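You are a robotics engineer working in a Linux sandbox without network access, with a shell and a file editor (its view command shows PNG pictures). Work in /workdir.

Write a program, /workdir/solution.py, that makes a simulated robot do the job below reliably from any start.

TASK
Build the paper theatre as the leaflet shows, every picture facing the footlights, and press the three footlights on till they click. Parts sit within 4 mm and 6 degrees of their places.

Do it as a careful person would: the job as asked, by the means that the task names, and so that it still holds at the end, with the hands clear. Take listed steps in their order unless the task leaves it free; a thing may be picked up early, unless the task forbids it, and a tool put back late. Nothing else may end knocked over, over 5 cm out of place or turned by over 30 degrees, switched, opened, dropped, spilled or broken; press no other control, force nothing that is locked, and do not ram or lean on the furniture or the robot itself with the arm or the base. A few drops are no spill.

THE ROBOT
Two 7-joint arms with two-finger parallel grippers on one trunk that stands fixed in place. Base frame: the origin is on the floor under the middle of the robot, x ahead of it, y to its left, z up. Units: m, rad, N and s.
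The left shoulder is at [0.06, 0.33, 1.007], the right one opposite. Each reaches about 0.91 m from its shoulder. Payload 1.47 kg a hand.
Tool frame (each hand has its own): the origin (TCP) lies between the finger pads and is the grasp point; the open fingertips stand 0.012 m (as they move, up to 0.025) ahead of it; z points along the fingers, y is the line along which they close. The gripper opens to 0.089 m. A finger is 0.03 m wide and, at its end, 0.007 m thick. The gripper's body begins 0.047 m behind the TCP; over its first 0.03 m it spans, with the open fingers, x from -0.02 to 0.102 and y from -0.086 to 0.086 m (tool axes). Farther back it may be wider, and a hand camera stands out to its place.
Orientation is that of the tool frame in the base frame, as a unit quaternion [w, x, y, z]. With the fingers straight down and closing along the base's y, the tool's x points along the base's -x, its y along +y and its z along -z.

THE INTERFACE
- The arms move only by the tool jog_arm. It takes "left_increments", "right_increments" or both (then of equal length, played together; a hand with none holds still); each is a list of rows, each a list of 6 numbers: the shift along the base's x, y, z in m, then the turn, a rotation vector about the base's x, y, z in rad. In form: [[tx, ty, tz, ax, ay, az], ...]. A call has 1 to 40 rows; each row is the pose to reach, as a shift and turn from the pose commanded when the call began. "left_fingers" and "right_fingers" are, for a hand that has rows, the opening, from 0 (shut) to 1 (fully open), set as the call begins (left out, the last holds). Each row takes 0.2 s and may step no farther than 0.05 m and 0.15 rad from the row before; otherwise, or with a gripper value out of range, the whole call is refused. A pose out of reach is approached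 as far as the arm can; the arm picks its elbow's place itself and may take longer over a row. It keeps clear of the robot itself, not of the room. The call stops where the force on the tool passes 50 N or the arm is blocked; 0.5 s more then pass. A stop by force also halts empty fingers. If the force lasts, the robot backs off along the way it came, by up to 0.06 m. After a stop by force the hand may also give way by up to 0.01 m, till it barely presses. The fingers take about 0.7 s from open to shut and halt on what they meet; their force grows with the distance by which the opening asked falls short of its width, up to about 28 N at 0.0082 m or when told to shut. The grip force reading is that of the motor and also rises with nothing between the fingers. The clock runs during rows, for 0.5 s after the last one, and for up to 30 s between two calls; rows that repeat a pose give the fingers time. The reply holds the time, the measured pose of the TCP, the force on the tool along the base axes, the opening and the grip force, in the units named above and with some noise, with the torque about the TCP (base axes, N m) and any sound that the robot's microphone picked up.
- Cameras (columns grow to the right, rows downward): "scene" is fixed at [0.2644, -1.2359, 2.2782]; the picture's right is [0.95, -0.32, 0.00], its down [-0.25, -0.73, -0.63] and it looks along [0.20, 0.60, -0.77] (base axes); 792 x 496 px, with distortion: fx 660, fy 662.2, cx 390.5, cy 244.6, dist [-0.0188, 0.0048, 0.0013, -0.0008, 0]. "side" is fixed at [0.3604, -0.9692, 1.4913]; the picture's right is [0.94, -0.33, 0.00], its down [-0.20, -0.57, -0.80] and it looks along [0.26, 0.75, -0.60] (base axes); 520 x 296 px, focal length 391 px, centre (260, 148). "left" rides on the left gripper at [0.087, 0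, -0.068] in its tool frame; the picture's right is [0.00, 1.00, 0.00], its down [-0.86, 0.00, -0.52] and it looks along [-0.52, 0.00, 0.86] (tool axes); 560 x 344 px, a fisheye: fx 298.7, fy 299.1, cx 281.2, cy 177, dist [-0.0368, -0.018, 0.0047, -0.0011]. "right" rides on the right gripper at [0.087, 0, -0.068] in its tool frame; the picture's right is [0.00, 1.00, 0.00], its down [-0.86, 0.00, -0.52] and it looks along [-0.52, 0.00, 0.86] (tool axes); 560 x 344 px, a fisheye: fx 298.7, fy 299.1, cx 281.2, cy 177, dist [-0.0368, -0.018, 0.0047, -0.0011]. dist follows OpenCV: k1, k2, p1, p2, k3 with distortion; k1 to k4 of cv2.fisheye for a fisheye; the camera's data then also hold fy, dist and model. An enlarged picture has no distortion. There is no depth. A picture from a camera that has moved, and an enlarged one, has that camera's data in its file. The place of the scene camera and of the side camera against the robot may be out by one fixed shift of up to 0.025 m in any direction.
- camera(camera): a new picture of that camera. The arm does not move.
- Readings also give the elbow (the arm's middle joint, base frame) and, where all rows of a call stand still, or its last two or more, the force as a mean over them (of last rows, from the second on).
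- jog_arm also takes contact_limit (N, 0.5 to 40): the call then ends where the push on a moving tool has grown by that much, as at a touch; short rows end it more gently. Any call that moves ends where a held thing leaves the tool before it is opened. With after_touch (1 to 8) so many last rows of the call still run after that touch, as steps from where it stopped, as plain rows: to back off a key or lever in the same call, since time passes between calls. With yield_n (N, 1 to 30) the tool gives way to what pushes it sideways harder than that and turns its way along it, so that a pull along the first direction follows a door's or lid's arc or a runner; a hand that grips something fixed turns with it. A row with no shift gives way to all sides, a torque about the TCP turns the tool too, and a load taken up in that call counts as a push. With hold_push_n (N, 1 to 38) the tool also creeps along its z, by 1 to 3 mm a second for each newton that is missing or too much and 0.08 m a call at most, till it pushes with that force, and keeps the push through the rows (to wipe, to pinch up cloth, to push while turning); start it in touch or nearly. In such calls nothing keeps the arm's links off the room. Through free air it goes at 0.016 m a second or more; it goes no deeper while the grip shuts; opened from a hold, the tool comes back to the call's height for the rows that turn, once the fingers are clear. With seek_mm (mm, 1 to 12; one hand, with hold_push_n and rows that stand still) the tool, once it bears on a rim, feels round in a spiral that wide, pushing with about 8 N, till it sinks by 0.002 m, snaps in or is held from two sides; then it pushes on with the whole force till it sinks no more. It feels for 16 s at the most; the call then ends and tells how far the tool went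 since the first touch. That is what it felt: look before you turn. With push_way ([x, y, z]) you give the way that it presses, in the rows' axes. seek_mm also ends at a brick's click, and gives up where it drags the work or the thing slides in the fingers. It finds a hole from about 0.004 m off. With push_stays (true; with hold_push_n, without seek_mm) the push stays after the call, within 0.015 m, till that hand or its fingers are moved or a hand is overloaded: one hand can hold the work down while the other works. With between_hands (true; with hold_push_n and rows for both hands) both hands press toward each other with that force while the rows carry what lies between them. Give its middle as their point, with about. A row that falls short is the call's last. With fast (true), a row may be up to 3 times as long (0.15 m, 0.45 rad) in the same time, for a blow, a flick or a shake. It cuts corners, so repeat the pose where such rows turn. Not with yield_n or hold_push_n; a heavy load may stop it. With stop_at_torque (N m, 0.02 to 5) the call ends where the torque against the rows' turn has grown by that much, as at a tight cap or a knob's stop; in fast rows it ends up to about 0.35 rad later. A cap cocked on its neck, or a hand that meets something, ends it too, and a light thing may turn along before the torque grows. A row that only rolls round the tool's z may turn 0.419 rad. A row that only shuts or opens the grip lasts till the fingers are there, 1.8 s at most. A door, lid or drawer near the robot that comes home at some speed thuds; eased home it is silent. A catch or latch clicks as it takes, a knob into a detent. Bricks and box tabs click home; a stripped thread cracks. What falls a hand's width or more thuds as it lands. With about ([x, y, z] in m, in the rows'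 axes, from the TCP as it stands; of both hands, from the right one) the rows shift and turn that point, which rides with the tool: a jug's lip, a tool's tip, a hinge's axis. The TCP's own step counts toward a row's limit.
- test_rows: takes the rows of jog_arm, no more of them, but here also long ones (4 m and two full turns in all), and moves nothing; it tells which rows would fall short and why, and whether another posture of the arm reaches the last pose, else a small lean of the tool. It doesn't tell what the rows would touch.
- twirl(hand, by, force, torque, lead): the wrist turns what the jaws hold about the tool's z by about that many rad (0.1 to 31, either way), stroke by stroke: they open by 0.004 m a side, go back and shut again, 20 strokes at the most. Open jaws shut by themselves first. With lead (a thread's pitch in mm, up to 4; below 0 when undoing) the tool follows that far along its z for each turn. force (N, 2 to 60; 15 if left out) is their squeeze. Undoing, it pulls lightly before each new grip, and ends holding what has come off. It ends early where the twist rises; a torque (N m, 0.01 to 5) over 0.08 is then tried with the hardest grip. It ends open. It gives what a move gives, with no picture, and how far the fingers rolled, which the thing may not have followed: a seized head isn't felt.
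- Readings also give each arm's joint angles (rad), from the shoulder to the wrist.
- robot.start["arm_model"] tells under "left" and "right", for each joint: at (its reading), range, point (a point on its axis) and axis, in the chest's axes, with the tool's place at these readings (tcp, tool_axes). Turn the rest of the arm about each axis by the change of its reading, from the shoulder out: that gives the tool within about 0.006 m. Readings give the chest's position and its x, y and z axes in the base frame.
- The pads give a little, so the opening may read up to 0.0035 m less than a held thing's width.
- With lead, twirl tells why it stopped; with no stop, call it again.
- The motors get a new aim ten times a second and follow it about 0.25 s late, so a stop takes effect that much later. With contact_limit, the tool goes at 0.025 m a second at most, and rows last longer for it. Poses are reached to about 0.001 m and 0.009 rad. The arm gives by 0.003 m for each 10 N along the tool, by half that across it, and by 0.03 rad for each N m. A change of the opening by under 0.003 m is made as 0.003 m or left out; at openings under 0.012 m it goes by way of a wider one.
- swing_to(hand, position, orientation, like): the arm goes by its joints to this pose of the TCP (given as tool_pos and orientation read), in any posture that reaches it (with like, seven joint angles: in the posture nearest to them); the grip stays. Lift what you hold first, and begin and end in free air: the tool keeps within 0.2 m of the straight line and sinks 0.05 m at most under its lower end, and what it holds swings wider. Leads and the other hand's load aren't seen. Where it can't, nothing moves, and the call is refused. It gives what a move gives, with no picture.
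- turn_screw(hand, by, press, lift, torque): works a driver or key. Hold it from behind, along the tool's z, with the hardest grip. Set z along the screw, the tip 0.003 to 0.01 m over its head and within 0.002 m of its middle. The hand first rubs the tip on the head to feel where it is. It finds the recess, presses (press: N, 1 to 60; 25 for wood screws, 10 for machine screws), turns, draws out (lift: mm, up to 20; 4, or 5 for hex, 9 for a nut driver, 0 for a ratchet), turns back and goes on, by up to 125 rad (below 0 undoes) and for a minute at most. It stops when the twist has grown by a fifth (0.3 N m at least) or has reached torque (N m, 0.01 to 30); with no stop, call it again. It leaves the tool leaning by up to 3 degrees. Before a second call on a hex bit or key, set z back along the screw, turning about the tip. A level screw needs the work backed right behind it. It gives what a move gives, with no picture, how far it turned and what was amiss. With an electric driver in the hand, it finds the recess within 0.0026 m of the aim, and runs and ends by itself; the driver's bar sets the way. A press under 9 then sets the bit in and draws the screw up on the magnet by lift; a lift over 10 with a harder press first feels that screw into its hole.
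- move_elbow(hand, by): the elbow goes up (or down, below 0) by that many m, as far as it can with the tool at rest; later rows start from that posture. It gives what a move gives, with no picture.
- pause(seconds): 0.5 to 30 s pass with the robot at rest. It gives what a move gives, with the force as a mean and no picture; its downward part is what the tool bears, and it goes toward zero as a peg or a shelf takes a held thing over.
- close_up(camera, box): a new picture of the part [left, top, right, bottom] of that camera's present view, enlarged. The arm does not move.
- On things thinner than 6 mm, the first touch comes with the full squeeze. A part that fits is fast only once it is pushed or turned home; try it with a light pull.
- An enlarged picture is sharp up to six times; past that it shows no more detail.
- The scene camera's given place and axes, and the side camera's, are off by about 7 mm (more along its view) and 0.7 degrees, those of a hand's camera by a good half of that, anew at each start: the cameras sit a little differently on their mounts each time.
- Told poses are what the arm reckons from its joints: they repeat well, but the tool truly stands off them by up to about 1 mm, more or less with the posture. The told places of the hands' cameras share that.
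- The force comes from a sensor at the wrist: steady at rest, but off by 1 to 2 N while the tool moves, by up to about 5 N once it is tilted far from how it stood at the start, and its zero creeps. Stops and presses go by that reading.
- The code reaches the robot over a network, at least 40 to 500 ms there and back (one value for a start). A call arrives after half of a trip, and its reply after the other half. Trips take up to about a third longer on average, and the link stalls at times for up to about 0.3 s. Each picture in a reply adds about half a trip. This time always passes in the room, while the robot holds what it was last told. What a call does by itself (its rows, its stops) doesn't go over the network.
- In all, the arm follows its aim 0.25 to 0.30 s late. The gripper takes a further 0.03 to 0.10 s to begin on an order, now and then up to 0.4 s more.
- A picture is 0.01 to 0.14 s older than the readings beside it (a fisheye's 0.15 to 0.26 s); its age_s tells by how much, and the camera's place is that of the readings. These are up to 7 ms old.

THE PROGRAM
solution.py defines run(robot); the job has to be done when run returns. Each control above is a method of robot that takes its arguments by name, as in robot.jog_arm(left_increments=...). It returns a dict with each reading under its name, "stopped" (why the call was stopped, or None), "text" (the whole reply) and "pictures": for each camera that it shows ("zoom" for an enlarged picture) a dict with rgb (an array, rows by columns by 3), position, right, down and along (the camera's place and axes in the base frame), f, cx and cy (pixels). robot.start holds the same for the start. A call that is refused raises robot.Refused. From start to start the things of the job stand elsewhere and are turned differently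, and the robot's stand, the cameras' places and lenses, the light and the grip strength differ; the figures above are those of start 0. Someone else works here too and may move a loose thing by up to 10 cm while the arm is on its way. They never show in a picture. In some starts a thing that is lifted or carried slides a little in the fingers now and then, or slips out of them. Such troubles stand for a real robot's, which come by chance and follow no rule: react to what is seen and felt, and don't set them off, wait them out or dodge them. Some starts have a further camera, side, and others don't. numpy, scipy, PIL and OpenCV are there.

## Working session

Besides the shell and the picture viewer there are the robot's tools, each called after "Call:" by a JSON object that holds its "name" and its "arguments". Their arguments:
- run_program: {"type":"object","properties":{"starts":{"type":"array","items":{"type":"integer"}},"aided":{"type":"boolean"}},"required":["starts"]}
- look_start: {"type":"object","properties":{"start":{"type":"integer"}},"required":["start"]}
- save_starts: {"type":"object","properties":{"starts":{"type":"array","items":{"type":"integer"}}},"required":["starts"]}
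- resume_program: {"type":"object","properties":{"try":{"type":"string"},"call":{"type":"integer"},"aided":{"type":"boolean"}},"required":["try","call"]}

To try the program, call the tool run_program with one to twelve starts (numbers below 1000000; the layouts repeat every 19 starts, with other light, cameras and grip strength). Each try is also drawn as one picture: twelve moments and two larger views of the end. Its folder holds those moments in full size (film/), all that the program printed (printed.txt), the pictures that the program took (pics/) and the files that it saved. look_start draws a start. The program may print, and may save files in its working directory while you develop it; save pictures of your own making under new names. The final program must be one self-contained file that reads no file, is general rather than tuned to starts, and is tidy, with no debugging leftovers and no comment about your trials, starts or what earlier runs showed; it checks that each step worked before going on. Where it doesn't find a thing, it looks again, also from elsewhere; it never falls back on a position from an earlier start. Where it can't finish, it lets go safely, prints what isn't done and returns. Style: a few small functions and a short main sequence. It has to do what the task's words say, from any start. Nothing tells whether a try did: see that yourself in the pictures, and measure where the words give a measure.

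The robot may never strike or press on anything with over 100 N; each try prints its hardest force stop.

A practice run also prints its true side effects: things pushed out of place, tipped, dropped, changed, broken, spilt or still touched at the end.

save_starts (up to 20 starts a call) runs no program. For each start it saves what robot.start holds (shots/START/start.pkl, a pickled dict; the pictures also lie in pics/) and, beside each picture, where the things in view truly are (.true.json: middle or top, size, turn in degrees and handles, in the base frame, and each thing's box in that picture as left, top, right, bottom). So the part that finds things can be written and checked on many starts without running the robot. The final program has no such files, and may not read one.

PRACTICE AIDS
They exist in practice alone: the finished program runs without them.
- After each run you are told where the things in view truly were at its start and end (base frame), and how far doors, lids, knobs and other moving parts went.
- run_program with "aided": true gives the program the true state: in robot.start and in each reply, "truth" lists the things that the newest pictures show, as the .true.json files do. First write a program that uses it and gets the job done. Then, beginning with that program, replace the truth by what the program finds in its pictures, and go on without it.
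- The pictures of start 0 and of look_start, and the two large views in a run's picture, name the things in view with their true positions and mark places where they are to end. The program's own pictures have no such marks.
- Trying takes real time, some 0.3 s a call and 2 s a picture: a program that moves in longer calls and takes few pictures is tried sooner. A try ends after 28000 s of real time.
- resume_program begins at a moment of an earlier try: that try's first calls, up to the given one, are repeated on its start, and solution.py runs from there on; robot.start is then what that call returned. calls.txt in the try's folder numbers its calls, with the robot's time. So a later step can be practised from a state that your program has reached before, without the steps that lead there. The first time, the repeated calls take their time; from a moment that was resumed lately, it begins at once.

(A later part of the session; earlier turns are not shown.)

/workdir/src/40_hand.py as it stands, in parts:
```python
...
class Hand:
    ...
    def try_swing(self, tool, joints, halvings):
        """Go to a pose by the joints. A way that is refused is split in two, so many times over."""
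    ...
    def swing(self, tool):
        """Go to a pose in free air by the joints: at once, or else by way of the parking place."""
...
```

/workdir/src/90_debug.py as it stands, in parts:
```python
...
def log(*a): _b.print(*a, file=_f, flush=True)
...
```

Call:
{"name": "run_program", "arguments": {"starts": [2,4,6,7,8,11,12,14,15,16,17,18], "aided": true}}

```text
start 2: the program ran to its end; ended at 1307 s after 670 calls; force stops 0; side effects: none; picture: runs/053_start2/film.png
truly, at the start (base frame, m): theatre stage middle [0.643, -0.194, 0.758], turned -13.0 degrees; night sky backdrop middle [0.718, 0.085, 0.814], turned -90.0 degrees; pine cut-out middle [0.66, 0.16, 0.81], turned -90.0 degrees; pine cut-out middle [0.723, -0.571, 0.81], turned -91.0 degrees; cottage cut-out middle [0.602, -0.418, 0.782], turned -91.0 degrees; left oak cut-out middle [0.727, -0.503, 0.809], turned -91.0 degrees; right oak cut-out middle [0.658, 0.012, 0.809], turned -90.0 degrees; deer cut-out middle [0.595, 0.086, 0.785], turned -90.0 degrees; fern cut-out middle [0.595, 0.16, 0.77], turned -90.0 degrees; fern cut-out middle [0.598, -0.558, 0.77], turned -91.0 degrees; fox cut-out middle [0.595, 0.01, 0.774], turned -90.0 degrees; toadstool cut-out middle [0.6, -0.488, 0.769], turned -91.0 degrees; hare cut-out middle [0.54, 0.16, 0.773], turned -90.0 degrees; left curtain pillar middle [0.658, 0.083, 0.819], turned -90.0 degrees; right curtain pillar middle [0.729, -0.418, 0.819], turned -91.0 degrees; star crest middle [0.54, 0.055, 0.768], turned -90.0 degrees
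truly, at the end (base frame, m): theatre stage middle [0.547, -0.203, 0.758], turned -90.0 degrees; night sky backdrop middle [0.615, -0.203, 0.825], turned -90.0 degrees; pine cut-out middle [0.589, -0.143, 0.821], turned -90.0 degrees; pine cut-out middle [0.59, -0.263, 0.821], turned -90.0 degrees; cottage cut-out middle [0.589, -0.198, 0.793], turned -90.0 degrees; left oak cut-out middle [0.563, -0.134, 0.82], turned -90.0 degrees; right oak cut-out middle [0.564, -0.272, 0.82], turned -90.0 degrees; deer cut-out middle [0.563, -0.228, 0.796], turned -90.0 degrees; fern cut-out middle [0.537, -0.143, 0.781], turned -90.0 degrees; fern cut-out middle [0.538, -0.263, 0.781], turned -90.0 degrees; fox cut-out middle [0.537, -0.19, 0.785], turned -89.0 degrees; toadstool cut-out middle [0.511, -0.166, 0.78], turned -90.0 degrees; hare cut-out middle [0.512, -0.234, 0.784], turned -89.0 degrees; left curtain pillar middle [0.511, -0.117, 0.83], turned -90.0 degrees; right curtain pillar middle [0.512, -0.29, 0.83], turned -90.0 degrees; star crest middle [0.512, -0.204, 0.923], turned -90.0 degrees
Trouble with the right pine: dropped
Trouble with the fox: dropped
Trouble with the hare: dropped
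Trouble with the hare: the fingers missed the hare
Trouble with the crest: dropped
The theatre is built and its footlights are on.

start 4: the program ran to its end; ended at 1595 s after 778 calls; force stops 0; side effects: none; picture: runs/053_start4/film.png
truly, at the start (base frame, m): theatre stage middle [0.71, -0.186, 0.758], turned -85.0 degrees; night sky backdrop middle [0.768, 0.085, 0.814], turned -90.0 degrees; pine cut-out middle [0.71, 0.16, 0.81], turned -90.0 degrees; pine cut-out middle [0.783, -0.554, 0.81], turned -87.0 degrees; cottage cut-out middle [0.651, -0.41, 0.782], turned -87.0 degrees; left oak cut-out middle [0.782, -0.486, 0.809], turned -87.0 degrees; right oak cut-out middle [0.708, 0.013, 0.809], turned -90.0 degrees; deer cut-out middle [0.645, 0.086, 0.785], turned -90.0 degrees; fern cut-out middle [0.645, 0.16, 0.77], turned -90.0 degrees; fern cut-out middle [0.658, -0.55, 0.77], turned -87.0 degrees; fox cut-out middle [0.645, 0.01, 0.774], turned -90.0 degrees; toadstool cut-out middle [0.655, -0.48, 0.769], turned -87.0 degrees; hare cut-out middle [0.59, 0.16, 0.773], turned -90.0 degrees; left curtain pillar middle [0.708, 0.083, 0.819], turned -90.0 degrees; right curtain pillar middle [0.778, -0.401, 0.819], turned -87.0 degrees; star crest middle [0.59, 0.055, 0.768], turned -90.0 degrees
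truly, at the end (base frame, m): theatre stage middle [0.602, -0.196, 0.758], turned -88.0 degrees; night sky backdrop middle [0.67, -0.194, 0.825], turned -88.0 degrees; pine cut-out middle [0.642, -0.135, 0.821], turned -88.0 degrees; pine cut-out middle [0.646, -0.255, 0.821], turned -88.0 degrees; cottage cut-out middle [0.644, -0.19, 0.793], turned -88.0 degrees; left oak cut-out middle [0.619, -0.126, 0.82], turned -88.0 degrees; right oak cut-out middle [0.62, -0.265, 0.82], turned -88.0 degrees; deer cut-out middle [0.619, -0.22, 0.796], turned -88.0 degrees; fern cut-out middle [0.59, -0.137, 0.781], turned -88.0 degrees; fern cut-out middle [0.594, -0.256, 0.781], turned -88.0 degrees; fox cut-out middle [0.591, -0.183, 0.785], turned -88.0 degrees; toadstool cut-out middle [0.565, -0.159, 0.78], turned -88.0 degrees; hare cut-out middle [0.567, -0.228, 0.784], turned -88.0 degrees; left curtain pillar middle [0.607, -0.057, 0.767], turned 101.0 degrees; right curtain pillar middle [0.747, -0.405, 0.819], turned -88.0 degrees; star crest middle [0.59, 0.055, 0.768], turned -90.0 degrees
Trouble with the right pine: dropped
Trouble with the right pine: stopped in row 4 (right hand): the held thing left the tool; the commanded pose is now the measured one
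Trouble with the left oak: stopped in row 5 (right hand): the held thing left the tool; the commanded pose is now the measured one
Trouble with the fox: dropped
Trouble with the hare: dropped
Trouble with the left pillar: the left pillar does not go in
Trouble with the left pillar: the left pillar is not seen in its place
Trouble with the left pillar: the fingers missed the left pillar
The theatre is built and its footlights are on.

start 6: the program ran to its end; ended at 1354 s after 663 calls; force stops 0; side effects: none; picture: runs/053_start6/film.png
truly, at the start (base frame, m): theatre stage middle [0.68, 0.003, 0.758], turned 164.0 degrees; night sky backdrop middle [0.772, 0.279, 0.814], turned -89.0 degrees; pine cut-out middle [0.713, 0.354, 0.81], turned -89.0 degrees; pine cut-out middle [0.771, -0.364, 0.81], turned -94.0 degrees; cottage cut-out middle [0.657, -0.205, 0.782], turned -94.0 degrees; left oak cut-out middle [0.778, -0.296, 0.809], turned -94.0 degrees; right oak cut-out middle [0.713, 0.206, 0.809], turned -89.0 degrees; deer cut-out middle [0.649, 0.278, 0.785], turned -89.0 degrees; fern cut-out middle [0.648, 0.353, 0.77], turned -89.0 degrees; fern cut-out middle [0.647, -0.345, 0.77], turned -94.0 degrees; fox cut-out middle [0.65, 0.203, 0.774], turned -89.0 degrees; toadstool cut-out middle [0.652, -0.275, 0.769], turned -94.0 degrees; hare cut-out middle [0.593, 0.352, 0.773], turned -89.0 degrees; left curtain pillar middle [0.712, 0.276, 0.819], turned -89.0 degrees; right curtain pillar middle [0.784, -0.212, 0.819], turned -94.0 degrees; star crest middle [0.594, 0.247, 0.768], turned -89.0 degrees
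truly, at the end (base frame, m): theatre stage middle [0.604, 0.0, 0.758], turned -92.0 degrees; night sky backdrop middle [0.672, -0.002, 0.825], turned -92.0 degrees; pine cut-out middle [0.648, 0.058, 0.821], turned -93.0 degrees; pine cut-out middle [0.643, -0.062, 0.821], turned -93.0 degrees; cottage cut-out middle [0.646, 0.004, 0.793], turned -92.0 degrees; left oak cut-out middle [0.623, 0.069, 0.82], turned -92.0 degrees; right oak cut-out middle [0.617, -0.07, 0.82], turned -92.0 degrees; deer cut-out middle [0.647, 0.12, 0.77], turned 2.0 degrees; fern cut-out middle [0.596, 0.06, 0.781], turned -93.0 degrees; fern cut-out middle [0.591, -0.059, 0.781], turned -92.0 degrees; fox cut-out middle [0.594, 0.015, 0.785], turned -93.0 degrees; toadstool cut-out middle [0.57, 0.04, 0.78], turned -93.0 degrees; hare cut-out middle [0.566, -0.028, 0.784], turned -92.0 degrees; left curtain pillar middle [0.571, 0.088, 0.83], turned -93.0 degrees; right curtain pillar middle [0.564, -0.085, 0.83], turned -92.0 degrees; star crest middle [0.568, 0.002, 0.923], turned -93.0 degrees
Trouble with the deer: dropped
Trouble with the deer: the fingers missed the deer
Trouble with the deer: the fingers missed the deer
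Trouble with the left fern: dropped
Trouble with the left pillar: dropped
The theatre is built and its footlights are on.

start 7: the program ran to its end; ended at 1351 s after 640 calls; force stops 0; side effects: theatre oak r on the floor; theatre pillar r on the floor; picture: runs/053_start7/film.png
truly, at the start (base frame, m): theatre stage middle [0.66, -0.004, 0.758], turned -173.0 degrees; night sky backdrop middle [0.787, 0.241, 0.814], turned -88.0 degrees; pine cut-out middle [0.726, 0.314, 0.81], turned -88.0 degrees; pine cut-out middle [0.771, -0.37, 0.81], turned -88.0 degrees; cottage cut-out middle [0.641, -0.224, 0.782], turned -88.0 degrees; left oak cut-out middle [0.77, -0.302, 0.809], turned -88.0 degrees; right oak cut-out middle [0.73, 0.166, 0.809], turned -88.0 degrees; deer cut-out middle [0.664, 0.237, 0.785], turned -88.0 degrees; fern cut-out middle [0.661, 0.311, 0.77], turned -88.0 degrees; fern cut-out middle [0.645, -0.364, 0.77], turned -88.0 degrees; fox cut-out middle [0.667, 0.161, 0.774], turned -88.0 degrees; toadstool cut-out middle [0.643, -0.294, 0.769], turned -88.0 degrees; hare cut-out middle [0.606, 0.309, 0.773], turned -88.0 degrees; left curtain pillar middle [0.727, 0.236, 0.819], turned -88.0 degrees; right curtain pillar middle [0.768, -0.218, 0.819], turned -88.0 degrees; star crest middle [0.61, 0.204, 0.768], turned -88.0 degrees
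truly, at the end (base frame, m): theatre stage middle [0.585, -0.028, 0.758], turned -93.0 degrees; night sky backdrop middle [0.783, 0.247, 0.823], turned -89.0 degrees; pine cut-out middle [0.63, 0.03, 0.821], turned -93.0 degrees; pine cut-out middle [0.624, -0.09, 0.821], turned -93.0 degrees; cottage cut-out middle [0.627, -0.025, 0.793], turned -93.0 degrees; left oak cut-out middle [0.604, 0.04, 0.82], turned -93.0 degrees; right oak cut-out middle [0.255, 0.505, 0.001], turned 4.0 degrees; deer cut-out middle [0.599, -0.054, 0.796], turned -93.0 degrees; fern cut-out middle [0.578, 0.032, 0.781], turned -93.0 degrees; fern cut-out middle [0.572, -0.087, 0.781], turned -93.0 degrees; fox cut-out middle [0.575, -0.014, 0.785], turned -93.0 degrees; toadstool cut-out middle [0.551, 0.012, 0.78], turned -93.0 degrees; hare cut-out middle [0.547, -0.057, 0.784], turned -93.0 degrees; left curtain pillar middle [0.553, 0.06, 0.83], turned -93.0 degrees; right curtain pillar middle [0.386, -0.489, 0.001], turned 12.0 degrees; star crest middle [0.595, 0.21, 0.768], turned -88.0 degrees
Trouble with the backdrop: stopped in row 4 (left hand): the held thing left the tool; the commanded pose is now the measured one
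Trouble with the backdrop: no hand can get at the backdrop
Trouble with the backdrop: no hand can get at the backdrop
Trouble with the cottage: dropped
Trouble with the right oak: dropped
Trouble with the right oak: the fingers missed the right oak
Trouble with the right oak: the fingers missed the right oak
Trouble with the right fern: dropped
Trouble with the right pillar: the hand did not get down to the right pillar
Trouble with the right pillar: stopped in row 7 (right hand): the held thing left the tool; the commanded pose is now the measured one
Trouble with the right pillar: the right pillar is no longer in the fingers
The theatre is built and its footlights are on.

start 8: the program ran to its end; ended at 1229 s after 615 calls; force stops 0; side effects: none; picture: runs/053_start8/film.png
truly, at the start (base frame, m): theatre stage middle [0.551, -0.098, 0.758], turned -93.0 degrees; night sky backdrop middle [0.668, 0.185, 0.814], turned -90.0 degrees; pine cut-out middle [0.61, 0.26, 0.81], turned -90.0 degrees; pine cut-out middle [0.67, -0.445, 0.81], turned -90.0 degrees; cottage cut-out middle [0.545, -0.295, 0.782], turned -90.0 degrees; left oak cut-out middle [0.672, -0.377, 0.809], turned -90.0 degrees; right oak cut-out middle [0.608, 0.113, 0.809], turned -90.0 degrees; deer cut-out middle [0.545, 0.186, 0.785], turned -90.0 degrees; fern cut-out middle [0.545, 0.26, 0.77], turned -90.0 degrees; fern cut-out middle [0.545, -0.435, 0.77], turned -90.0 degrees; fox cut-out middle [0.545, 0.11, 0.774], turned -90.0 degrees; toadstool cut-out middle [0.545, -0.365, 0.769], turned -90.0 degrees; hare cut-out middle [0.49, 0.26, 0.773], turned -90.0 degrees; left curtain pillar middle [0.608, 0.183, 0.819], turned -90.0 degrees; right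 curtain pillar middle [0.672, -0.292, 0.819], turned -90.0 degrees; star crest middle [0.49, 0.155, 0.768], turned -90.0 degrees
truly, at the end (base frame, m): theatre stage middle [0.497, -0.089, 0.758], turned -91.0 degrees; night sky backdrop middle [0.568, -0.09, 0.825], turned -91.0 degrees; pine cut-out middle [0.54, -0.03, 0.821], turned -91.0 degrees; pine cut-out middle [0.539, -0.149, 0.821], turned -91.0 degrees; cottage cut-out middle [0.54, -0.085, 0.793], turned -91.0 degrees; left oak cut-out middle [0.515, -0.02, 0.82], turned -91.0 degrees; right oak cut-out middle [0.513, -0.158, 0.82], turned -91.0 degrees; deer cut-out middle [0.513, -0.114, 0.796], turned -91.0 degrees; fern cut-out middle [0.488, -0.029, 0.781], turned -91.0 degrees; fern cut-out middle [0.486, -0.149, 0.781], turned -91.0 degrees; fox cut-out middle [0.488, -0.075, 0.785], turned -91.0 degrees; toadstool cut-out middle [0.462, -0.05, 0.78], turned -91.0 degrees; hare cut-out middle [0.461, -0.119, 0.784], turned -91.0 degrees; left curtain pillar middle [0.463, -0.002, 0.83], turned -91.0 degrees; right curtain pillar middle [0.46, -0.175, 0.83], turned -91.0 degrees; star crest middle [0.461, -0.088, 0.923], turned -91.0 degrees
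Trouble with the right pine: dropped
Trouble with the fox: dropped
Trouble with the hare: dropped
Trouble with the beam: the fingers missed the beam
Trouble with the crest: dropped
The theatre is built and its footlights are on.

start 11: the program ran to its end; ended at 1188 s after 605 calls; force stops 0; side effects: none; picture: runs/053_start11/film.png
truly, at the start (base frame, m): theatre stage middle [0.619, -0.046, 0.758], turned -94.0 degrees; night sky backdrop middle [0.726, 0.226, 0.814], turned -94.0 degrees; pine cut-out middle [0.673, 0.305, 0.81], turned -94.0 degrees; pine cut-out middle [0.725, -0.399, 0.81], turned -92.0 degrees; cottage cut-out middle [0.606, -0.244, 0.782], turned -92.0 degrees; left oak cut-out middle [0.729, -0.331, 0.809], turned -92.0 degrees; right oak cut-out middle [0.661, 0.158, 0.809], turned -94.0 degrees; deer cut-out middle [0.603, 0.235, 0.785], turned -94.0 degrees; fern cut-out middle [0.608, 0.309, 0.77], turned -94.0 degrees; fern cut-out middle [0.6, -0.384, 0.77], turned -92.0 degrees; fox cut-out middle [0.598, 0.16, 0.774], turned -94.0 degrees; toadstool cut-out middle [0.603, -0.314, 0.769], turned -92.0 degrees; hare cut-out middle [0.554, 0.313, 0.773], turned -94.0 degrees; left curtain pillar middle [0.666, 0.228, 0.819], turned -94.0 degrees; right curtain pillar middle [0.733, -0.246, 0.819], turned -92.0 degrees; star crest middle [0.546, 0.209, 0.768], turned -94.0 degrees
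truly, at the end (base frame, m): theatre stage middle [0.551, -0.036, 0.758], turned -91.0 degrees; night sky backdrop middle [0.619, -0.037, 0.825], turned -91.0 degrees; pine cut-out middle [0.617, 0.178, 0.761], turned 30.0 degrees; pine cut-out middle [0.595, -0.096, 0.821], turned -91.0 degrees; cottage cut-out middle [0.593, -0.031, 0.793], turned -91.0 degrees; left oak cut-out middle [0.568, 0.034, 0.82], turned -90.0 degrees; right oak cut-out middle [0.566, -0.106, 0.82], turned -91.0 degrees; deer cut-out middle [0.567, -0.061, 0.796], turned -91.0 degrees; fern cut-out middle [0.542, 0.024, 0.781], turned -90.0 degrees; fern cut-out middle [0.541, -0.096, 0.781], turned -90.0 degrees; fox cut-out middle [0.541, -0.022, 0.785], turned -90.0 degrees; toadstool cut-out middle [0.515, 0.003, 0.78], turned -90.0 degrees; hare cut-out middle [0.515, -0.066, 0.784], turned -90.0 degrees; left curtain pillar middle [0.516, 0.051, 0.83], turned -90.0 degrees; right curtain pillar middle [0.514, -0.122, 0.83], turned -91.0 degrees; star crest middle [0.516, -0.035, 0.923], turned -91.0 degrees
Trouble with the left pine: dropped
Trouble with the left pine: no hand can get at the left pine
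Trouble with the left pine: no hand can get at the left pine
Trouble with the left oak: dropped
Trouble with the toadstool: dropped
Trouble with the beam: dropped
The theatre is built and its footlights are on.

start 12: the program ran to its end; ended at 1542 s after 656 calls; force stops 0; side effects: none; picture: runs/053_start12/film.png
truly, at the start (base frame, m): theatre stage middle [0.656, -0.086, 0.758], turned 164.0 degrees; night sky backdrop middle [0.768, 0.185, 0.814], turned -90.0 degrees; pine cut-out middle [0.71, 0.26, 0.81], turned -90.0 degrees; pine cut-out middle [0.773, -0.432, 0.81], turned -90.0 degrees; cottage cut-out middle [0.648, -0.282, 0.782], turned -90.0 degrees; left oak cut-out middle [0.775, -0.365, 0.809], turned -90.0 degrees; right oak cut-out middle [0.708, 0.113, 0.809], turned -90.0 degrees; deer cut-out middle [0.645, 0.186, 0.785], turned -90.0 degrees; fern cut-out middle [0.645, 0.26, 0.77], turned -90.0 degrees; fern cut-out middle [0.648, -0.422, 0.77], turned -90.0 degrees; fox cut-out middle [0.645, 0.11, 0.774], turned -90.0 degrees; toadstool cut-out middle [0.648, -0.352, 0.769], turned -90.0 degrees; hare cut-out middle [0.59, 0.26, 0.773], turned -90.0 degrees; left curtain pillar middle [0.708, 0.183, 0.819], turned -90.0 degrees; right curtain pillar middle [0.775, -0.28, 0.819], turned -90.0 degrees; star crest middle [0.59, 0.155, 0.768], turned -90.0 degrees
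truly, at the end (base frame, m): theatre stage middle [0.582, -0.088, 0.758], turned -93.0 degrees; night sky backdrop middle [0.65, -0.092, 0.825], turned -93.0 degrees; pine cut-out middle [0.627, -0.03, 0.821], turned -93.0 degrees; pine cut-out middle [0.621, -0.15, 0.821], turned -93.0 degrees; cottage cut-out middle [0.624, -0.085, 0.793], turned -93.0 degrees; left oak cut-out middle [0.704, -0.075, 0.741], turned -8.0 degrees; right oak cut-out middle [0.595, -0.158, 0.82], turned -93.0 degrees; deer cut-out middle [0.597, -0.114, 0.796], turned -93.0 degrees; fern cut-out middle [0.575, -0.027, 0.781], turned -93.0 degrees; fern cut-out middle [0.569, -0.147, 0.781], turned -93.0 degrees; fox cut-out middle [0.573, -0.074, 0.785], turned -93.0 degrees; toadstool cut-out middle [0.548, -0.048, 0.78], turned -93.0 degrees; hare cut-out middle [0.545, -0.117, 0.784], turned -93.0 degrees; left curtain pillar middle [0.55, 0.0, 0.83], turned -93.0 degrees; right curtain pillar middle [0.542, -0.172, 0.83], turned -93.0 degrees; star crest middle [0.546, -0.087, 0.923], turned -93.0 degrees
Trouble with the left pine: dropped
Trouble with the left oak: dropped
Trouble with the left oak: no hand can get at the left oak
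Trouble with the left oak: no hand can get at the left oak
Trouble with the toadstool: dropped
Trouble with the beam: dropped
The theatre is built and its footlights are on.

start 14: the program ran to its end; ended at 1075 s after 517 calls; force stops 0; side effects: none; picture: runs/053_start14/film.png
truly, at the start (base frame, m): theatre stage middle [0.619, -0.091, 0.758], turned -97.0 degrees; night sky backdrop middle [0.718, 0.185, 0.814], turned -90.0 degrees; pine cut-out middle [0.66, 0.26, 0.81], turned -90.0 degrees; pine cut-out middle [0.733, -0.457, 0.81], turned -91.0 degrees; cottage cut-out middle [0.61, -0.305, 0.782], turned -91.0 degrees; left oak cut-out middle [0.736, -0.389, 0.809], turned -91.0 degrees; right oak cut-out middle [0.658, 0.113, 0.809], turned -90.0 degrees; deer cut-out middle [0.595, 0.186, 0.785], turned -90.0 degrees; fern cut-out middle [0.595, 0.26, 0.77], turned -90.0 degrees; fern cut-out middle [0.608, -0.445, 0.77], turned -91.0 degrees; fox cut-out middle [0.595, 0.11, 0.774], turned -90.0 degrees; toadstool cut-out middle [0.609, -0.375, 0.769], turned -91.0 degrees; hare cut-out middle [0.54, 0.26, 0.773], turned -90.0 degrees; left curtain pillar middle [0.658, 0.183, 0.819], turned -90.0 degrees; right curtain pillar middle [0.738, -0.304, 0.819], turned -91.0 degrees; star crest middle [0.54, 0.155, 0.768], turned -90.0 degrees
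truly, at the end (base frame, m): theatre stage middle [0.547, -0.091, 0.758], turned -90.0 degrees; night sky backdrop middle [0.615, -0.092, 0.825], turned -91.0 degrees; pine cut-out middle [0.589, -0.032, 0.821], turned -90.0 degrees; pine cut-out middle [0.588, -0.151, 0.821], turned -90.0 degrees; cottage cut-out middle [0.589, -0.086, 0.793], turned -90.0 degrees; left oak cut-out middle [0.563, -0.022, 0.82], turned -90.0 degrees; right oak cut-out middle [0.562, -0.16, 0.82], turned -90.0 degrees; deer cut-out middle [0.562, -0.116, 0.796], turned -91.0 degrees; fern cut-out middle [0.537, -0.031, 0.781], turned -90.0 degrees; fern cut-out middle [0.536, -0.151, 0.781], turned -91.0 degrees; fox cut-out middle [0.537, -0.077, 0.785], turned -91.0 degrees; toadstool cut-out middle [0.511, -0.052, 0.78], turned -90.0 degrees; hare cut-out middle [0.51, -0.12, 0.784], turned -90.0 degrees; left curtain pillar middle [0.647, 0.027, 0.754], turned -130.0 degrees; right curtain pillar middle [0.738, -0.304, 0.819], turned -91.0 degrees; star crest middle [0.54, 0.155, 0.768], turned -90.0 degrees
Trouble with the deer: dropped
Trouble with the left fern: dropped
Trouble with the left pillar: dropped
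Trouble with the left pillar: the fingers missed the left pillar
Trouble with the left pillar: stopped in row 4 (left hand): the held thing left the tool; the commanded pose is now the measured one
The theatre is built and its footlights are on.

start 15: the program ran to its end; ended at 1062 s after 522 calls; force stops 0; side effects: none; picture: runs/053_start15/film.png
truly, at the start (base frame, m): theatre stage middle [0.701, -0.103, 0.758], turned -89.0 degrees; night sky backdrop middle [0.779, 0.182, 0.814], turned -89.0 degrees; pine cut-out middle [0.72, 0.256, 0.81], turned -89.0 degrees; pine cut-out middle [0.77, -0.445, 0.81], turned -90.0 degrees; cottage cut-out middle [0.645, -0.295, 0.782], turned -90.0 degrees; left oak cut-out middle [0.772, -0.377, 0.809], turned -90.0 degrees; right oak cut-out middle [0.72, 0.109, 0.809], turned -89.0 degrees; deer cut-out middle [0.656, 0.181, 0.785], turned -89.0 degrees; fern cut-out middle [0.655, 0.256, 0.77], turned -89.0 degrees; fern cut-out middle [0.645, -0.435, 0.77], turned -90.0 degrees; fox cut-out middle [0.656, 0.106, 0.774], turned -89.0 degrees; toadstool cut-out middle [0.645, -0.365, 0.769], turned -90.0 degrees; hare cut-out middle [0.6, 0.255, 0.773], turned -89.0 degrees; left curtain pillar middle [0.719, 0.179, 0.819], turned -89.0 degrees; right curtain pillar middle [0.772, -0.292, 0.819], turned -90.0 degrees; star crest middle [0.601, 0.15, 0.768], turned -89.0 degrees
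truly, at the end (base frame, m): theatre stage middle [0.597, -0.091, 0.758], turned -92.0 degrees; night sky backdrop middle [0.667, -0.094, 0.825], turned -92.0 degrees; pine cut-out middle [0.641, -0.033, 0.821], turned -92.0 degrees; pine cut-out middle [0.637, -0.152, 0.821], turned -92.0 degrees; cottage cut-out middle [0.639, -0.088, 0.793], turned -92.0 degrees; left oak cut-out middle [0.615, -0.022, 0.82], turned -92.0 degrees; right oak cut-out middle [0.61, -0.161, 0.82], turned -92.0 degrees; deer cut-out middle [0.612, -0.117, 0.796], turned -92.0 degrees; fern cut-out middle [0.589, -0.031, 0.781], turned -92.0 degrees; fern cut-out middle [0.585, -0.151, 0.781], turned -92.0 degrees; fox cut-out middle [0.587, -0.077, 0.785], turned -92.0 degrees; toadstool cut-out middle [0.562, -0.052, 0.78], turned -92.0 degrees; hare cut-out middle [0.56, -0.121, 0.784], turned -92.0 degrees; left curtain pillar middle [0.564, -0.004, 0.83], turned -92.0 degrees; right curtain pillar middle [0.558, -0.177, 0.83], turned -92.0 degrees; star crest middle [0.561, -0.089, 0.923], turned -92.0 degrees
Trouble with the deer: dropped
Trouble with the left fern: dropped
Trouble with the left pillar: dropped
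The theatre is built and its footlights are on.

start 16: the program ran to its end; ended at 1542 s after 771 calls; force stops 0; side effects: theatre pillar l on the floor; picture: runs/053_start16/film.png
truly, at the start (base frame, m): theatre stage middle [0.635, -0.036, 0.758], turned 15.0 degrees; night sky backdrop middle [0.718, 0.235, 0.814], turned -90.0 degrees; pine cut-out middle [0.66, 0.31, 0.81], turned -90.0 degrees; pine cut-out middle [0.732, -0.419, 0.81], turned -88.0 degrees; cottage cut-out middle [0.603, -0.273, 0.782], turned -88.0 degrees; left oak cut-out middle [0.732, -0.351, 0.809], turned -88.0 degrees; right oak cut-out middle [0.658, 0.163, 0.809], turned -90.0 degrees; deer cut-out middle [0.595, 0.236, 0.785], turned -90.0 degrees; fern cut-out middle [0.595, 0.31, 0.77], turned -90.0 degrees; fern cut-out middle [0.607, -0.413, 0.77], turned -88.0 degrees; fox cut-out middle [0.595, 0.16, 0.774], turned -90.0 degrees; toadstool cut-out middle [0.605, -0.343, 0.769], turned -88.0 degrees; hare cut-out middle [0.54, 0.31, 0.773], turned -90.0 degrees; left curtain pillar middle [0.658, 0.233, 0.819], turned -90.0 degrees; right curtain pillar middle [0.729, -0.266, 0.819], turned -88.0 degrees; star crest middle [0.54, 0.205, 0.768], turned -90.0 degrees
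truly, at the end (base frame, m): theatre stage middle [0.542, -0.045, 0.758], turned -88.0 degrees; night sky backdrop middle [0.61, -0.042, 0.825], turned -88.0 degrees; pine cut-out middle [0.582, 0.016, 0.821], turned -88.0 degrees; pine cut-out middle [0.587, -0.103, 0.821], turned -88.0 degrees; cottage cut-out middle [0.584, -0.038, 0.793], turned -88.0 degrees; left oak cut-out middle [0.555, 0.025, 0.82], turned -88.0 degrees; right oak cut-out middle [0.561, -0.114, 0.82], turned -88.0 degrees; deer cut-out middle [0.559, -0.07, 0.796], turned -88.0 degrees; fern cut-out middle [0.53, 0.014, 0.781], turned -88.0 degrees; fern cut-out middle [0.535, -0.106, 0.781], turned -88.0 degrees; fox cut-out middle [0.496, 0.046, 0.771], turned 144.0 degrees; toadstool cut-out middle [0.505, -0.009, 0.78], turned -88.0 degrees; hare cut-out middle [0.54, 0.087, 0.741], turned -120.0 degrees; left curtain pillar middle [0.311, 0.069, 0.001], turned 173.0 degrees; right curtain pillar middle [0.73, -0.266, 0.819], turned -88.0 degrees; star crest middle [0.54, 0.205, 0.768], turned -90.0 degrees
Trouble with the right pine: dropped
Trouble with the fox: dropped
Trouble with the fox: the fingers missed the fox
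Trouble with the fox: the fingers missed the fox
Trouble with the hare: dropped
Trouble with the hare: no hand can get at the hare
Trouble with the hare: no hand can get at the hare
Trouble with the left pillar: the left pillar does not go in
Trouble with the left pillar: the left pillar does not go in
Trouble with the left pillar: the left pillar does not go in
The theatre is built and its footlights are on.

start 17: the program ran to its end; ended at 1434 s after 682 calls; force stops 0; side effects: none; picture: runs/053_start17/film.png
truly, at the start (base frame, m): theatre stage middle [0.58, -0.097, 0.758], turned -96.0 degrees; night sky backdrop middle [0.689, 0.175, 0.814], turned -90.0 degrees; pine cut-out middle [0.631, 0.25, 0.81], turned -90.0 degrees; pine cut-out middle [0.674, -0.473, 0.81], turned -93.0 degrees; cottage cut-out middle [0.556, -0.318, 0.782], turned -93.0 degrees; left oak cut-out middle [0.679, -0.406, 0.809], turned -93.0 degrees; right oak cut-out middle [0.628, 0.103, 0.809], turned -90.0 degrees; deer cut-out middle [0.565, 0.176, 0.785], turned -90.0 degrees; fern cut-out middle [0.566, 0.25, 0.77], turned -90.0 degrees; fern cut-out middle [0.55, -0.458, 0.77], turned -93.0 degrees; fox cut-out middle [0.565, 0.1, 0.774], turned -90.0 degrees; toadstool cut-out middle [0.553, -0.388, 0.769], turned -93.0 degrees; hare cut-out middle [0.511, 0.251, 0.773], turned -90.0 degrees; left curtain pillar middle [0.628, 0.173, 0.819], turned -90.0 degrees; right curtain pillar middle [0.683, -0.321, 0.819], turned -93.0 degrees; star crest middle [0.51, 0.146, 0.768], turned -90.0 degrees
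truly, at the end (base frame, m): theatre stage middle [0.505, -0.102, 0.758], turned -90.0 degrees; night sky backdrop middle [0.575, -0.102, 0.825], turned -90.0 degrees; pine cut-out middle [0.548, -0.042, 0.821], turned -90.0 degrees; pine cut-out middle [0.547, -0.163, 0.821], turned -90.0 degrees; cottage cut-out middle [0.547, -0.098, 0.793], turned -90.0 degrees; left oak cut-out middle [0.522, -0.033, 0.82], turned -90.0 degrees; right oak cut-out middle [0.521, -0.171, 0.82], turned -90.0 degrees; deer cut-out middle [0.521, -0.127, 0.796], turned -90.0 degrees; fern cut-out middle [0.495, -0.042, 0.781], turned -90.0 degrees; fern cut-out middle [0.495, -0.162, 0.781], turned -90.0 degrees; fox cut-out middle [0.495, -0.088, 0.785], turned -90.0 degrees; toadstool cut-out middle [0.469, -0.064, 0.78], turned -90.0 degrees; hare cut-out middle [0.469, -0.132, 0.784], turned -90.0 degrees; left curtain pillar middle [0.469, -0.016, 0.83], turned -90.0 degrees; right curtain pillar middle [0.469, -0.188, 0.83], turned -90.0 degrees; star crest middle [0.469, -0.102, 0.923], turned -90.0 degrees
Trouble with the right pine: dropped
Trouble with the fox: dropped
Trouble with the hare: dropped
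Trouble with the crest: dropped
The theatre is built and its footlights are on.

start 18: the program ran to its end; ended at 2465 s after 986 calls; force stops 0; side effects: theatre cottage on the floor; picture: runs/053_start18/film.png
truly, at the start (base frame, m): theatre stage middle [0.651, -0.131, 0.758], turned -93.0 degrees; night sky backdrop middle [0.768, 0.135, 0.814], turned -90.0 degrees; pine cut-out middle [0.71, 0.21, 0.81], turned -90.0 degrees; pine cut-out middle [0.783, -0.476, 0.81], turned -83.0 degrees; cottage cut-out middle [0.64, -0.343, 0.782], turned -83.0 degrees; left oak cut-out middle [0.776, -0.409, 0.809], turned -83.0 degrees; right oak cut-out middle [0.708, 0.063, 0.809], turned -90.0 degrees; deer cut-out middle [0.645, 0.136, 0.785], turned -90.0 degrees; fern cut-out middle [0.645, 0.21, 0.77], turned -90.0 degrees; fern cut-out middle [0.658, -0.482, 0.77], turned -83.0 degrees; fox cut-out middle [0.645, 0.06, 0.774], turned -90.0 degrees; toadstool cut-out middle [0.649, -0.413, 0.769], turned -83.0 degrees; hare cut-out middle [0.59, 0.21, 0.773], turned -90.0 degrees; left curtain pillar middle [0.708, 0.133, 0.819], turned -90.0 degrees; right curtain pillar middle [0.766, -0.325, 0.819], turned -83.0 degrees; star crest middle [0.59, 0.105, 0.768], turned -90.0 degrees
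truly, at the end (base frame, m): theatre stage middle [0.585, -0.141, 0.758], turned -90.0 degrees; night sky backdrop middle [0.653, -0.141, 0.825], turned -90.0 degrees; pine cut-out middle [0.628, -0.081, 0.821], turned -90.0 degrees; pine cut-out middle [0.627, -0.201, 0.821], turned -90.0 degrees; cottage cut-out middle [0.42, -0.4, 0.001], turned -81.0 degrees; left oak cut-out middle [0.602, -0.072, 0.82], turned -90.0 degrees; right oak cut-out middle [0.601, -0.211, 0.82], turned -90.0 degrees; deer cut-out middle [0.601, -0.166, 0.796], turned -90.0 degrees; fern cut-out middle [0.576, -0.081, 0.781], turned -90.0 degrees; fern cut-out middle [0.575, -0.201, 0.781], turned -90.0 degrees; fox cut-out middle [0.575, -0.127, 0.785], turned -90.0 degrees; toadstool cut-out middle [0.549, -0.103, 0.78], turned -90.0 degrees; hare cut-out middle [0.549, -0.171, 0.784], turned -90.0 degrees; left curtain pillar middle [0.55, -0.054, 0.83], turned -90.0 degrees; right curtain pillar middle [0.549, -0.228, 0.83], turned -90.0 degrees; star crest middle [0.55, -0.141, 0.923], turned -90.0 degrees
Trouble with the cottage: dropped
Trouble with the cottage: the fingers missed the cottage
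Trouble with the cottage: the fingers missed the cottage
Trouble with the deer: stopped in row 5 (left hand): the held thing left the tool; the commanded pose is now the measured one
Trouble with the deer: stopped in row 12 (left hand): the held thing left the tool; the commanded pose is now the measured one
Trouble with the right oak: dropped
Trouble with the right oak: the fingers missed the right oak
Trouble with the right fern: dropped
Trouble with the right pillar: dropped
The theatre is built and its footlights are on.
```

```bash
cd /workdir; python3 tab.py 53 | sed 's/\[[0-9]*, [0-9]*, [0-9]*, [0-9]*, [0-9]*, [0-9]*\]//g; s/<heard: thud>//g; s/! T:dropped//; s/stopped in row . (.\{4,5\} hand): the held thing left the tool[^!>]*/SLIP/g; s/! met \[[^]]*\]//g; s/! over \([lr]\)[a-z]* \[[^]]*\] z \[[^]]*\] \[[^]]*\]/>\1/g; s/! stands \([-0-9.]*\) \[[^]]*\]/st\1/g; s/! pivot [0-9]* \([-0-9.]*\) \[[^,]*,[^,]*,[^,]*,[^,]*,\([^,]*\),[^]]*\]/piv\1,\2/g; s/! take \([lr]\)[a-z]* \[[^]]*\]/take \1/g; s/  */ /g' | grep "drop\|SLIP\|---\|T:" | cut -c1-520
```

```text
--- 11 (L11)
 left pine 108: ! drop 119 [-134 63 175] st0.2 ! seek 0.84 [644 133 767 -85 -33 16] ! T:no hand can get at the left pine st0.2 ! seek 0.84 [644 133 767 -86 -33 16] ! T:no hand can get at the left pine ! GAVE UP the left pine could not be put in
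 left oak 250: ! drop 261 [291 181 143] st0.76 st0.8 H 0.82 -1.0,0.0,-5.0 r-0.0
 toadstool 357: ! drop 368 [ 97 2 175] st0.41 ! seek 0.62 [ 554 -160 779 85 94 -59] take r 3 down -0.97 >l >r H 0.79 -3.5,0.0,-1.0 r-1.2
 beam 501: ! drop 516 [221 86 169] ! seek 0.53 [ 636 -257 759 -4 4 -92] take r 16 down -1.0 H 0.48 1.0,0.0,2.0 r0.0 PORTAL -0.1,0.4 r0.0
--- 12 (L12)
 backdrop 97: H 0.76 -1.0,0.0,-7.5 r0.6
 left pine 139: ! drop 150 [-355 111 173] st0.87 st0.88
 left oak 246: ! drop 257 [ 53 83 174] st-0.15 ! seek 0.74 [ 694 -125 742 -90 8 -5] ! T:no hand can get at the left oak st-0.15 ! seek 0.39 [ 765 -250 871 100 134 -27] ! seek 0.36 [ 754 -257 862 48 156 -26] ! seek 0.68 [ 694 -124 743 -90 9 -4] ! T:no hand can get at the left oak ! GAVE UP the left oak could not be put in
 toadstool 427: ! drop 438 [264 73 7] st0.74 st0.76
 beam 537: ! drop 552 [260 139 159] ! seek 0.37 [ 702 -354 758 -13 14 -89] take r 16 down -0.68 >l >r H 0.46 1.5,0.0,4.0 r-0.6 PORTAL -0.2,-0.2 r-0.1
--- 14 (L14)
 deer 153: ! drop 164 [-276 44 169] st0.66 st0.68
 left fern 262: ! drop 273 [-352 46 172] st0.74 st0.74
 left pillar 383: ! drop 394 [-190 39 175] st-0.02 ! seek 0.76 [612 73 764 -44 104 -84] take l 36 down -0.83 ! T:the fingers missed the left pillar st-0.02 ! seek 0.75 [608 68 763 -46 102 -84] take l 38 down -0.82 <SLIP> ! T:SLIP! GAVE UP the left pillar could not be put in ! The theatre is built and its footlights are on. real 2145 cpu 284
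--- 15 (L15)
 deer 153: ! drop 164 [-271 43 172] st0.6 st0.65
 left fern 262: ! drop 273 [-345 40 8] st0.74 st0.74
 left pillar 372: ! drop 383 [-280 107 149] st0.78 st0.82 ! seek 0.6 [712 183 760 3 -3 -90] take l 3 down -0.94
--- 16 (L16)
 right pine 161: ! drop 172 [382 176 8] st0.84 st0.86
 fox 269: ! drop 280 [-24 -6 174] st0.16 ! seek 0.67 [498 27 772 37 104 102] take l 56 down -0.92 ! T:the fingers missed the fox st0.15 ! seek 0.68 [496 24 771 38 104 103] take l 56 down -0.92 ! T:the fingers missed the fox ! GAVE UP the fox could not be put in
 hare 460: ! drop 471 [-165 -11 175] st0.28 ! seek 0.43 [574 13 825 -57 85 -10] ! seek 0.61 [528 94 742 -52 93 -86] ! T:no hand can get at the hare st0.28 ! seek 0.58 [ 528 93 742 -77 78 -108] ! T:no hand can get at the hare ! GAVE UP the hare could not be put in
 left pillar 560: i16 i16 i16 i16 i16 i16 i16 i16 i16 i16 i16 i15 i15 i15 i15 i15 i15 i15 i15 H 0.87 -5.9,-0.0,-0.1 r3.6 i16 i16 i16 i16 i15 i15 i15 i15 i18 i18 ! T:the left pillar does not go in H 0.88 -8.7,0.0,-1.6 r4.8 i16 i16 i16 i16 i16 i16 i16 i16 i16 i16 H 0.87 -10.2,0.0,-1.4 r5.4 i16 i16 i16 i16 i16 i16 i16 i16 i16 i16 H 0.88 -12.1,0.0,-0.7 r6.6 i16 i16 i16 i16 i16 i16 i16 i16 i16 i16 ! T:the left pillar does not go in H 0.87 -15.1,0.0,0.1 r7.8 i16 i16 i16 i16 i18 i18 i18 i18 i18 i18 H 0.89 -16.3,-0.0,-1.7 
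--- 17 (L17)
 right pine 128: ! drop 139 [327 152 174] st0.58 st0.58 ! seek 0.84 [ 660 -430 772 -7 14 -88] take r 3 down -0.88 >l >r 
 fox 277: ! drop 288 [-201 63 169] st0.15 ! seek 0.56 [ 570 151 791 -101 -101 -37] ! seek 0.56 [ 569 152 791 -102 -101 -38] ! seek 0.39 [529 -59 855 -19 -85 -54] ! seek 0.28 [ 796 -210 754 60 26 -74] take l 3 down -0.97 >r >l 
 hare 481: ! drop 492 [-352 4 8] st0.75 st0.76
 crest 600: PORTAL -0.2,-0.1 r0.2 ! drop 614 [-195 -4 174] st0.25 ! seek 0.69 [503 111 772 -3 2 -89] take l 3 down -0.86 PORTAL -0.8,-0.1 r0.2 ! The theatre is built and its footlights are on. real 2620 cpu 390
--- 18 (L18)
 cottage 95: ! drop 106 [ 90 43 175] st0.31 ! seek 0.58 [ 589 -265 771 100 -6 -5] take r 56 down -0.98 >l piv0.29, 58.0 >l piv0.06, 3.25 ! T:the fingers missed the cottage >l piv0.05, 0.18 ! T:the fingers missed the cottage ! GAVE UP the cottage could not be put in 
 deer 229: <SLIP> ! T:SLIPst0.17 ! seek 0.62 [636 152 760 65 -69 -66] take l 50 down -1.0 <stopped in row 12 (left hand): the held thing left the tool; the commanded pose is now the measured one> ! T:stopped in row 12 (left hand): the held thing left the tool; the commanded pose is now the measured one st0.18 ! seek 0.58 [ 607 130 772 4 -103 -90] take l 3 down -0.49 >r >l H 0.57 -4.4,0.0,1.2 r2.4
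 right oak 371: ! drop 382 [-28 56 175] st0.13 ! seek 0.55 [ 626 -149 772 88 -24 -23] ! seek 0.33 [ 694 99 888 -142 -62 -32] ! seek 0.56 [ 626 -149 771 88 -23 -24] take l 48 down -0.92 ! T:the fingers missed the right oak st0.13 ! seek 0.55 [ 623 -150 771 88 -20 -20] ! seek 0.33 [ 692 99 888 -142 -61 -33] ! seek 0.56 [ 623 -150 771 88 -21 -20] ! seek 0.33 [ 689 -103 756 -64 -39 112] take l 51 down -0.92 >r piv0.29, -3.26 >l 
 right fern 679: ! drop 690 [343 58 141] st0.74 st0.73
 right pillar 792: ! drop 803 [192 172 172] st0.15 ! seek 0.56 [ 742 -338 797 85 -75 -56] ! seek 0.58 [ 742 -338 797 84 -75 -55] take r 34 down -0.99 >l piv0.11, -1.21 >r H 0.77 0.5,0.0,3.5 r-1.2
--- 2 (L2)
 right pine 151: ! drop 162 [369 174 7] st0.89 st0.89
 fox 260: ! drop 271 [-211 48 8] st0.73 st0.78
 hare 369: ! drop 380 [-30 -31 174] st0.29 ! seek 0.65 [ 499 -138 772 5 -124 -121] take l 35 down -1.0 ! T:the fingers missed the hare st0.29 ! seek 0.62 [ 503 -138 772 28 -107 -107] take l 32 down -1.0 >r piv0.45, -1.35 >l 
 crest 604: PORTAL 0.0,1.0 r-0.4 ! drop 618 [-257 -5 168] st0.8 st0.8 PORTAL 0.2,0.9 r-0.3 PORTAL 0.9,0.9 r-0.4 ! The theatre is built and its footlights are on. real 1917 cpu 152
--- 4 (L4)
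 right pine 133: ! drop 144 [ 99 55 175] st0.58 st0.58 ! seek 0.63 [ 636 -310 772 93 -33 -44] take r 36 down -0.87 <SLIP> ! T:SLIPst0.58 st0.58 ! seek 0.63 [ 637 -309 771 93 -34 -46] take r 36 down -0.87 >l piv0.29, -1.19 <SLIP> >r H 0.83 -2.8,0.0,7.3 r4.8
 left oak 336: <SLIP> ! T:SLIPst0.86 st0.87
 fox 381: ! drop 392 [-204 46 155] st0.15 ! seek 0.62 [ 677 -41 760 -8 -138 83] take l 33 down -0.96 >r piv0.54, -3.65 >l 
 hare 542: ! drop 553 [-359 -2 8] st0.76 st0.77
 left pillar 590: H 0.83 -1.3,0.0,-15.9 r1.8 i16 i16 i16 i16 i16 i17 i16 i16 i16 H 0.88 -3.4,-0.0,-19.9 r2.4 i13 i13 i12 i12 i12 i13 i13 i12 i12 i13 H 0.86 -6.5,-0.0,-21.7 r3.0 i11 i11 i11 i11 i11 i11 i10 i10 i10 i10 ! T:the left pillar does not go in H 0.80 -5.3,0.0,-15.7 r3.6 i17 i16 i16 i16 i16 i16 i16 i16 i17 i17 H 0.85 -13.2,-0.0,-22.4 r6.0 i10 i10 i10 i9 i10 i10 i10 i10 i9 i9 H 0.83 -14.7,0.0,-22.7 r6.6 i9 i9 S 0.52 11.8,-0.0,15.6 r9.6 ! T:the left pillar is not seen in its place S 0.73 6.2,0.0,17.1 r-9.6 st-
--- 6 (L6)
 deer 181: ! drop 192 [-62 16 174] st0.2 ! seek 0.6 [ 647 95 776 -105 8 -1] take l 66 down -0.89 ! T:the fingers missed the deer st0.17 ! seek 0.63 [ 648 94 776 -105 6 2] take l 66 down -0.89 ! T:the fingers missed the deer ! GAVE UP the deer could not be put in
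 left fern 373: ! drop 384 [-352 10 154] st0.73 st0.72
 left pillar 481: ! drop 492 [-192 23 174] st-0.02 ! seek 0.59 [618 171 763 78 -31 -26] take l 34 down -0.99 >r piv0.31, 0.12 >l 
--- 7 (L7)
 backdrop 84: <SLIP> ! T:SLIPst0.4 ! seek 0.62 [777 252 766 -0 10 -88] ! T:no hand can get at the backdrop st0.4 ! seek 0.62 [777 253 767 -0 10 -88] ! T:no hand can get at the backdrop ! GAVE UP the backdrop could not be put in
 cottage 162: ! drop 173 [200 59 8] st0.93 st0.93
 right oak 272: ! drop 283 [-98 81 174] st-0.06 ! seek 0.8 [691 96 760 -89 14 -12] take l 18 down -1.0 <SLIP> >r piv0.36, -67.02 >r piv0.36, -0.86 ! T:the fingers missed the right oak >r piv0.37, -1.29 ! T:the fingers missed the right oak ! GAVE UP the right oak could not be put in 
 right fern 438: ! drop 449 [337 71 8] st0.74 st0.73 i6 i6 i6 i0
 right pillar 554: GRIP 0.0,2.0,23.9 ! T:the hand did not get down to the right pillar st0.83 st0.85 ! seek 0.74 [ 761 -231 759 -3 3 -87] take r 36 down -0.95 <SLIP> ! T:SLIP>l ! T:the right pillar is no longer in the fingers ! GAVE UP the right pillar could not be put in ! The theatre is built and its footlights are on. real 3626 cpu 1185
--- 8 (L8)
 right pine 128: ! drop 139 [352 182 8] st0.84 st0.86
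 fox 237: ! drop 248 [-161 33 174] st0.15 ! seek 0.65 [516 72 760 67 -70 -68] take l 45 down -1.0 >r piv0.45, -1.5 <SLIP> >l 
 hare 391: ! drop 402 [-349 -13 147] st0.74 st0.77
 beam 480: ! T:the fingers missed the beam ! seek 0.52 [ 675 -373 759 2 -1 -88] take r 16 down -1.0 PORTAL 0.4,-2.4 r0.0
 crest 551: PORTAL -0.6,-2.5 r0.1 ! drop 565 [-243 -13 135] st0.8 st0.8 PORTAL -0.6,-2.5 r0.1 PORTAL -0.5,-0.3 r0.0 ! The theatre is built and its footlights are on. real 2319 cpu 302
```

```bash
cd /workdir; cat > lg2.sh <<'E'
#!/bin/bash
# run start from to
awk -v a=$3 -v b=$4 '/^  #[0-9]+ /{n=substr($1,2)+0} n>=a&&n<=b{print}' runs/$(printf %03d $1)_start$2/log.txt | grep -v "fit v\|match v" | sed 's/<genexpr>.//; s/try_swing.swing.//; s/ t[0-9.]* / /; s/, / /g; s/\/retrieve//' | if [ "$5" = q ]; then cat; else sed 's/ q \[.*\]//'; fi | cut -c1-170
E
chmod +x lg2.sh; ./lg2.sh 53 4 590 612
```

```text
  #590 view 116 r front_view/check_seated/put/put (560 560)
SEATED hare 0.78 [-0.01 0.0 0.51 0.0 -1.2 -0.0]
===== left pillar 590
  #591 r aim/watch/pick n2 at [432.0 -294.9 968.1] e [0.1 -0.1 0.4 -0.1 -0.1 0.1] F [-1.1 0.6 0.0] gap 0.0 20.8 
  #592 l pick n5 at [707.9 95.4 954.4] e [-0.6 -1.0 0.5 -0.0 -0.1 -0.2] F [0.1 0.7 0.2] gap 60.0 0.0 
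  #593 view 117 l still_there/pick (560 560)
  #594 l fingers/grasp/pick n2 at [708.0 95.5 954.4] e [-0.3 -0.6 0.4 -0.0 -0.0 -0.1] F [0.0 0.5 0.3] gap 21.9 0.0 
  #595 l grasp/pick n2 at [709.8 96.2 931.1] e [0.2 -0.0 -0.3 -0.0 -0.1 -0.2] F [0.1 0.4 0.0] gap 21.9 0.0 
  #596 l grasp/pick n2 at [709.6 96.5 891.1] e [-0.0 0.3 -0.3 -0.0 -0.1 -0.2] F [-0.1 0.3 0.2] gap 21.9 0.1 
GRIP left pillar [-0.2 0.12 -0.29 0.07 -0.03 -0.23]
  #597 l fingers/shut/grasp/pick n2 at [709.5 96.5 891.2] e [-0.1 0.2 -0.1 0.1 -0.0 0.3] F [0.0 0.4 0.1] gap 2.7 23.8 
  #598 l pick n5 at [709.6 96.4 910.2] e [0.1 -0.1 1.0 -0.1 -0.1 0.0] F [0.1 0.5 3.0] gap 2.7 22.7 
  #599 l pick n5 at [702.7 98.2 1075.6] e [-0.4 -0.2 -0.0 0.2 -0.0 -0.2] F [0.1 0.5 0.5] gap 2.7 22.9 
  #600 l put/put n9 at [557.9 -97.5 1075.8] e [0.8 0.2 -0.1 -0.2 0.1 0.1] F [0.2 0.5 -0.1] gap 2.7 23.3 
  #601 l put/put n5 at [557.9 -97.5 934.1] e [0.8 0.2 4.2 -0.2 -0.3 0.2] F [0.2 0.8 6.2] gap 2.7 23.4 
  #603 view 118 l see_held/put/put (560 560)
OWN left pillar [601.16 -195.84 770.78 0.0 0.0 -88.32]
  #604 view 119 r front_view/see_held/put/put (560 560)
HELD left pillar 0.83 [-1.29 0.0 -15.93 0.0 1.8 0.0]
  #605 l insert/put/put n2 at [562.3 -94.0 934.0] e [0.1 0.2 -1.6 0.2 -0.1 0.1] F [0.2 1.2 4.8] gap 3.2 22.7 
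  #606 l insert/put/put n9 at [563.3 -94.2 934.0] e [1.1 0.0 16.4 0.1 0.0 0.2] F [0.2 0.0 1.2] gap 3.2 22.9 stopped in row 5 (
IN [-0.27 1.09 16.36 -0.03 0.12 0.21]
  #607 l insert/put/put n9 at [562.0 -93.6 934.0] e [-0.2 0.6 16.4 -0.1 0.1 -0.2] F [0.3 0.2 1.0] gap 3.2 23.4 stopped in row 5 (
IN [-0.47 -0.48 16.38 -0.12 -0.06 -0.22]
  #608 l insert/put/put n2 at [563.0 -95.0 934.6] e [-0.7 -0.8 -1.0 0.1 0.1 -0.2] F [0.3 0.5 0.3] gap 3.2 23.2 
  #609 l insert/put/put n9 at [563.1 -94.9 934.0] e [-0.6 -0.7 16.4 -0.0 -0.2 -0.1] F [0.2 0.2 0.6] gap 3.2 22.9 stopped in row 5 (
IN [0.84 1.38 16.38 0.19 -0.04 -0.08]
  #610 l insert/put/put n9 at [563.7 -94.6 933.9] e [0.0 -0.4 16.3 0.0 0.4 -0.2] F [0.2 0.2 1.1] gap 3.2 22.8 stopped in row 5 (
IN [0.33 0.55 16.27 -0.37 0.04 -0.19]
  #611 l insert/put/put n2 at [559.6 -94.9 934.7] e [-1.1 -0.7 -0.9 0.1 -0.1 0.4] F [0.2 0.1 0.2] gap 3.2 23.2 
  #612 l insert/put/put n9 at [560.2 -94.9 934.0] e [-0.5 -0.7 16.4 -0.0 -0.1 0.4] F [0.2 0.1 0.7] gap 3.2 23.0 stopped in row 5 (
IN [0.75 -1.68 16.38 0.09 -0.04 0.4]
```

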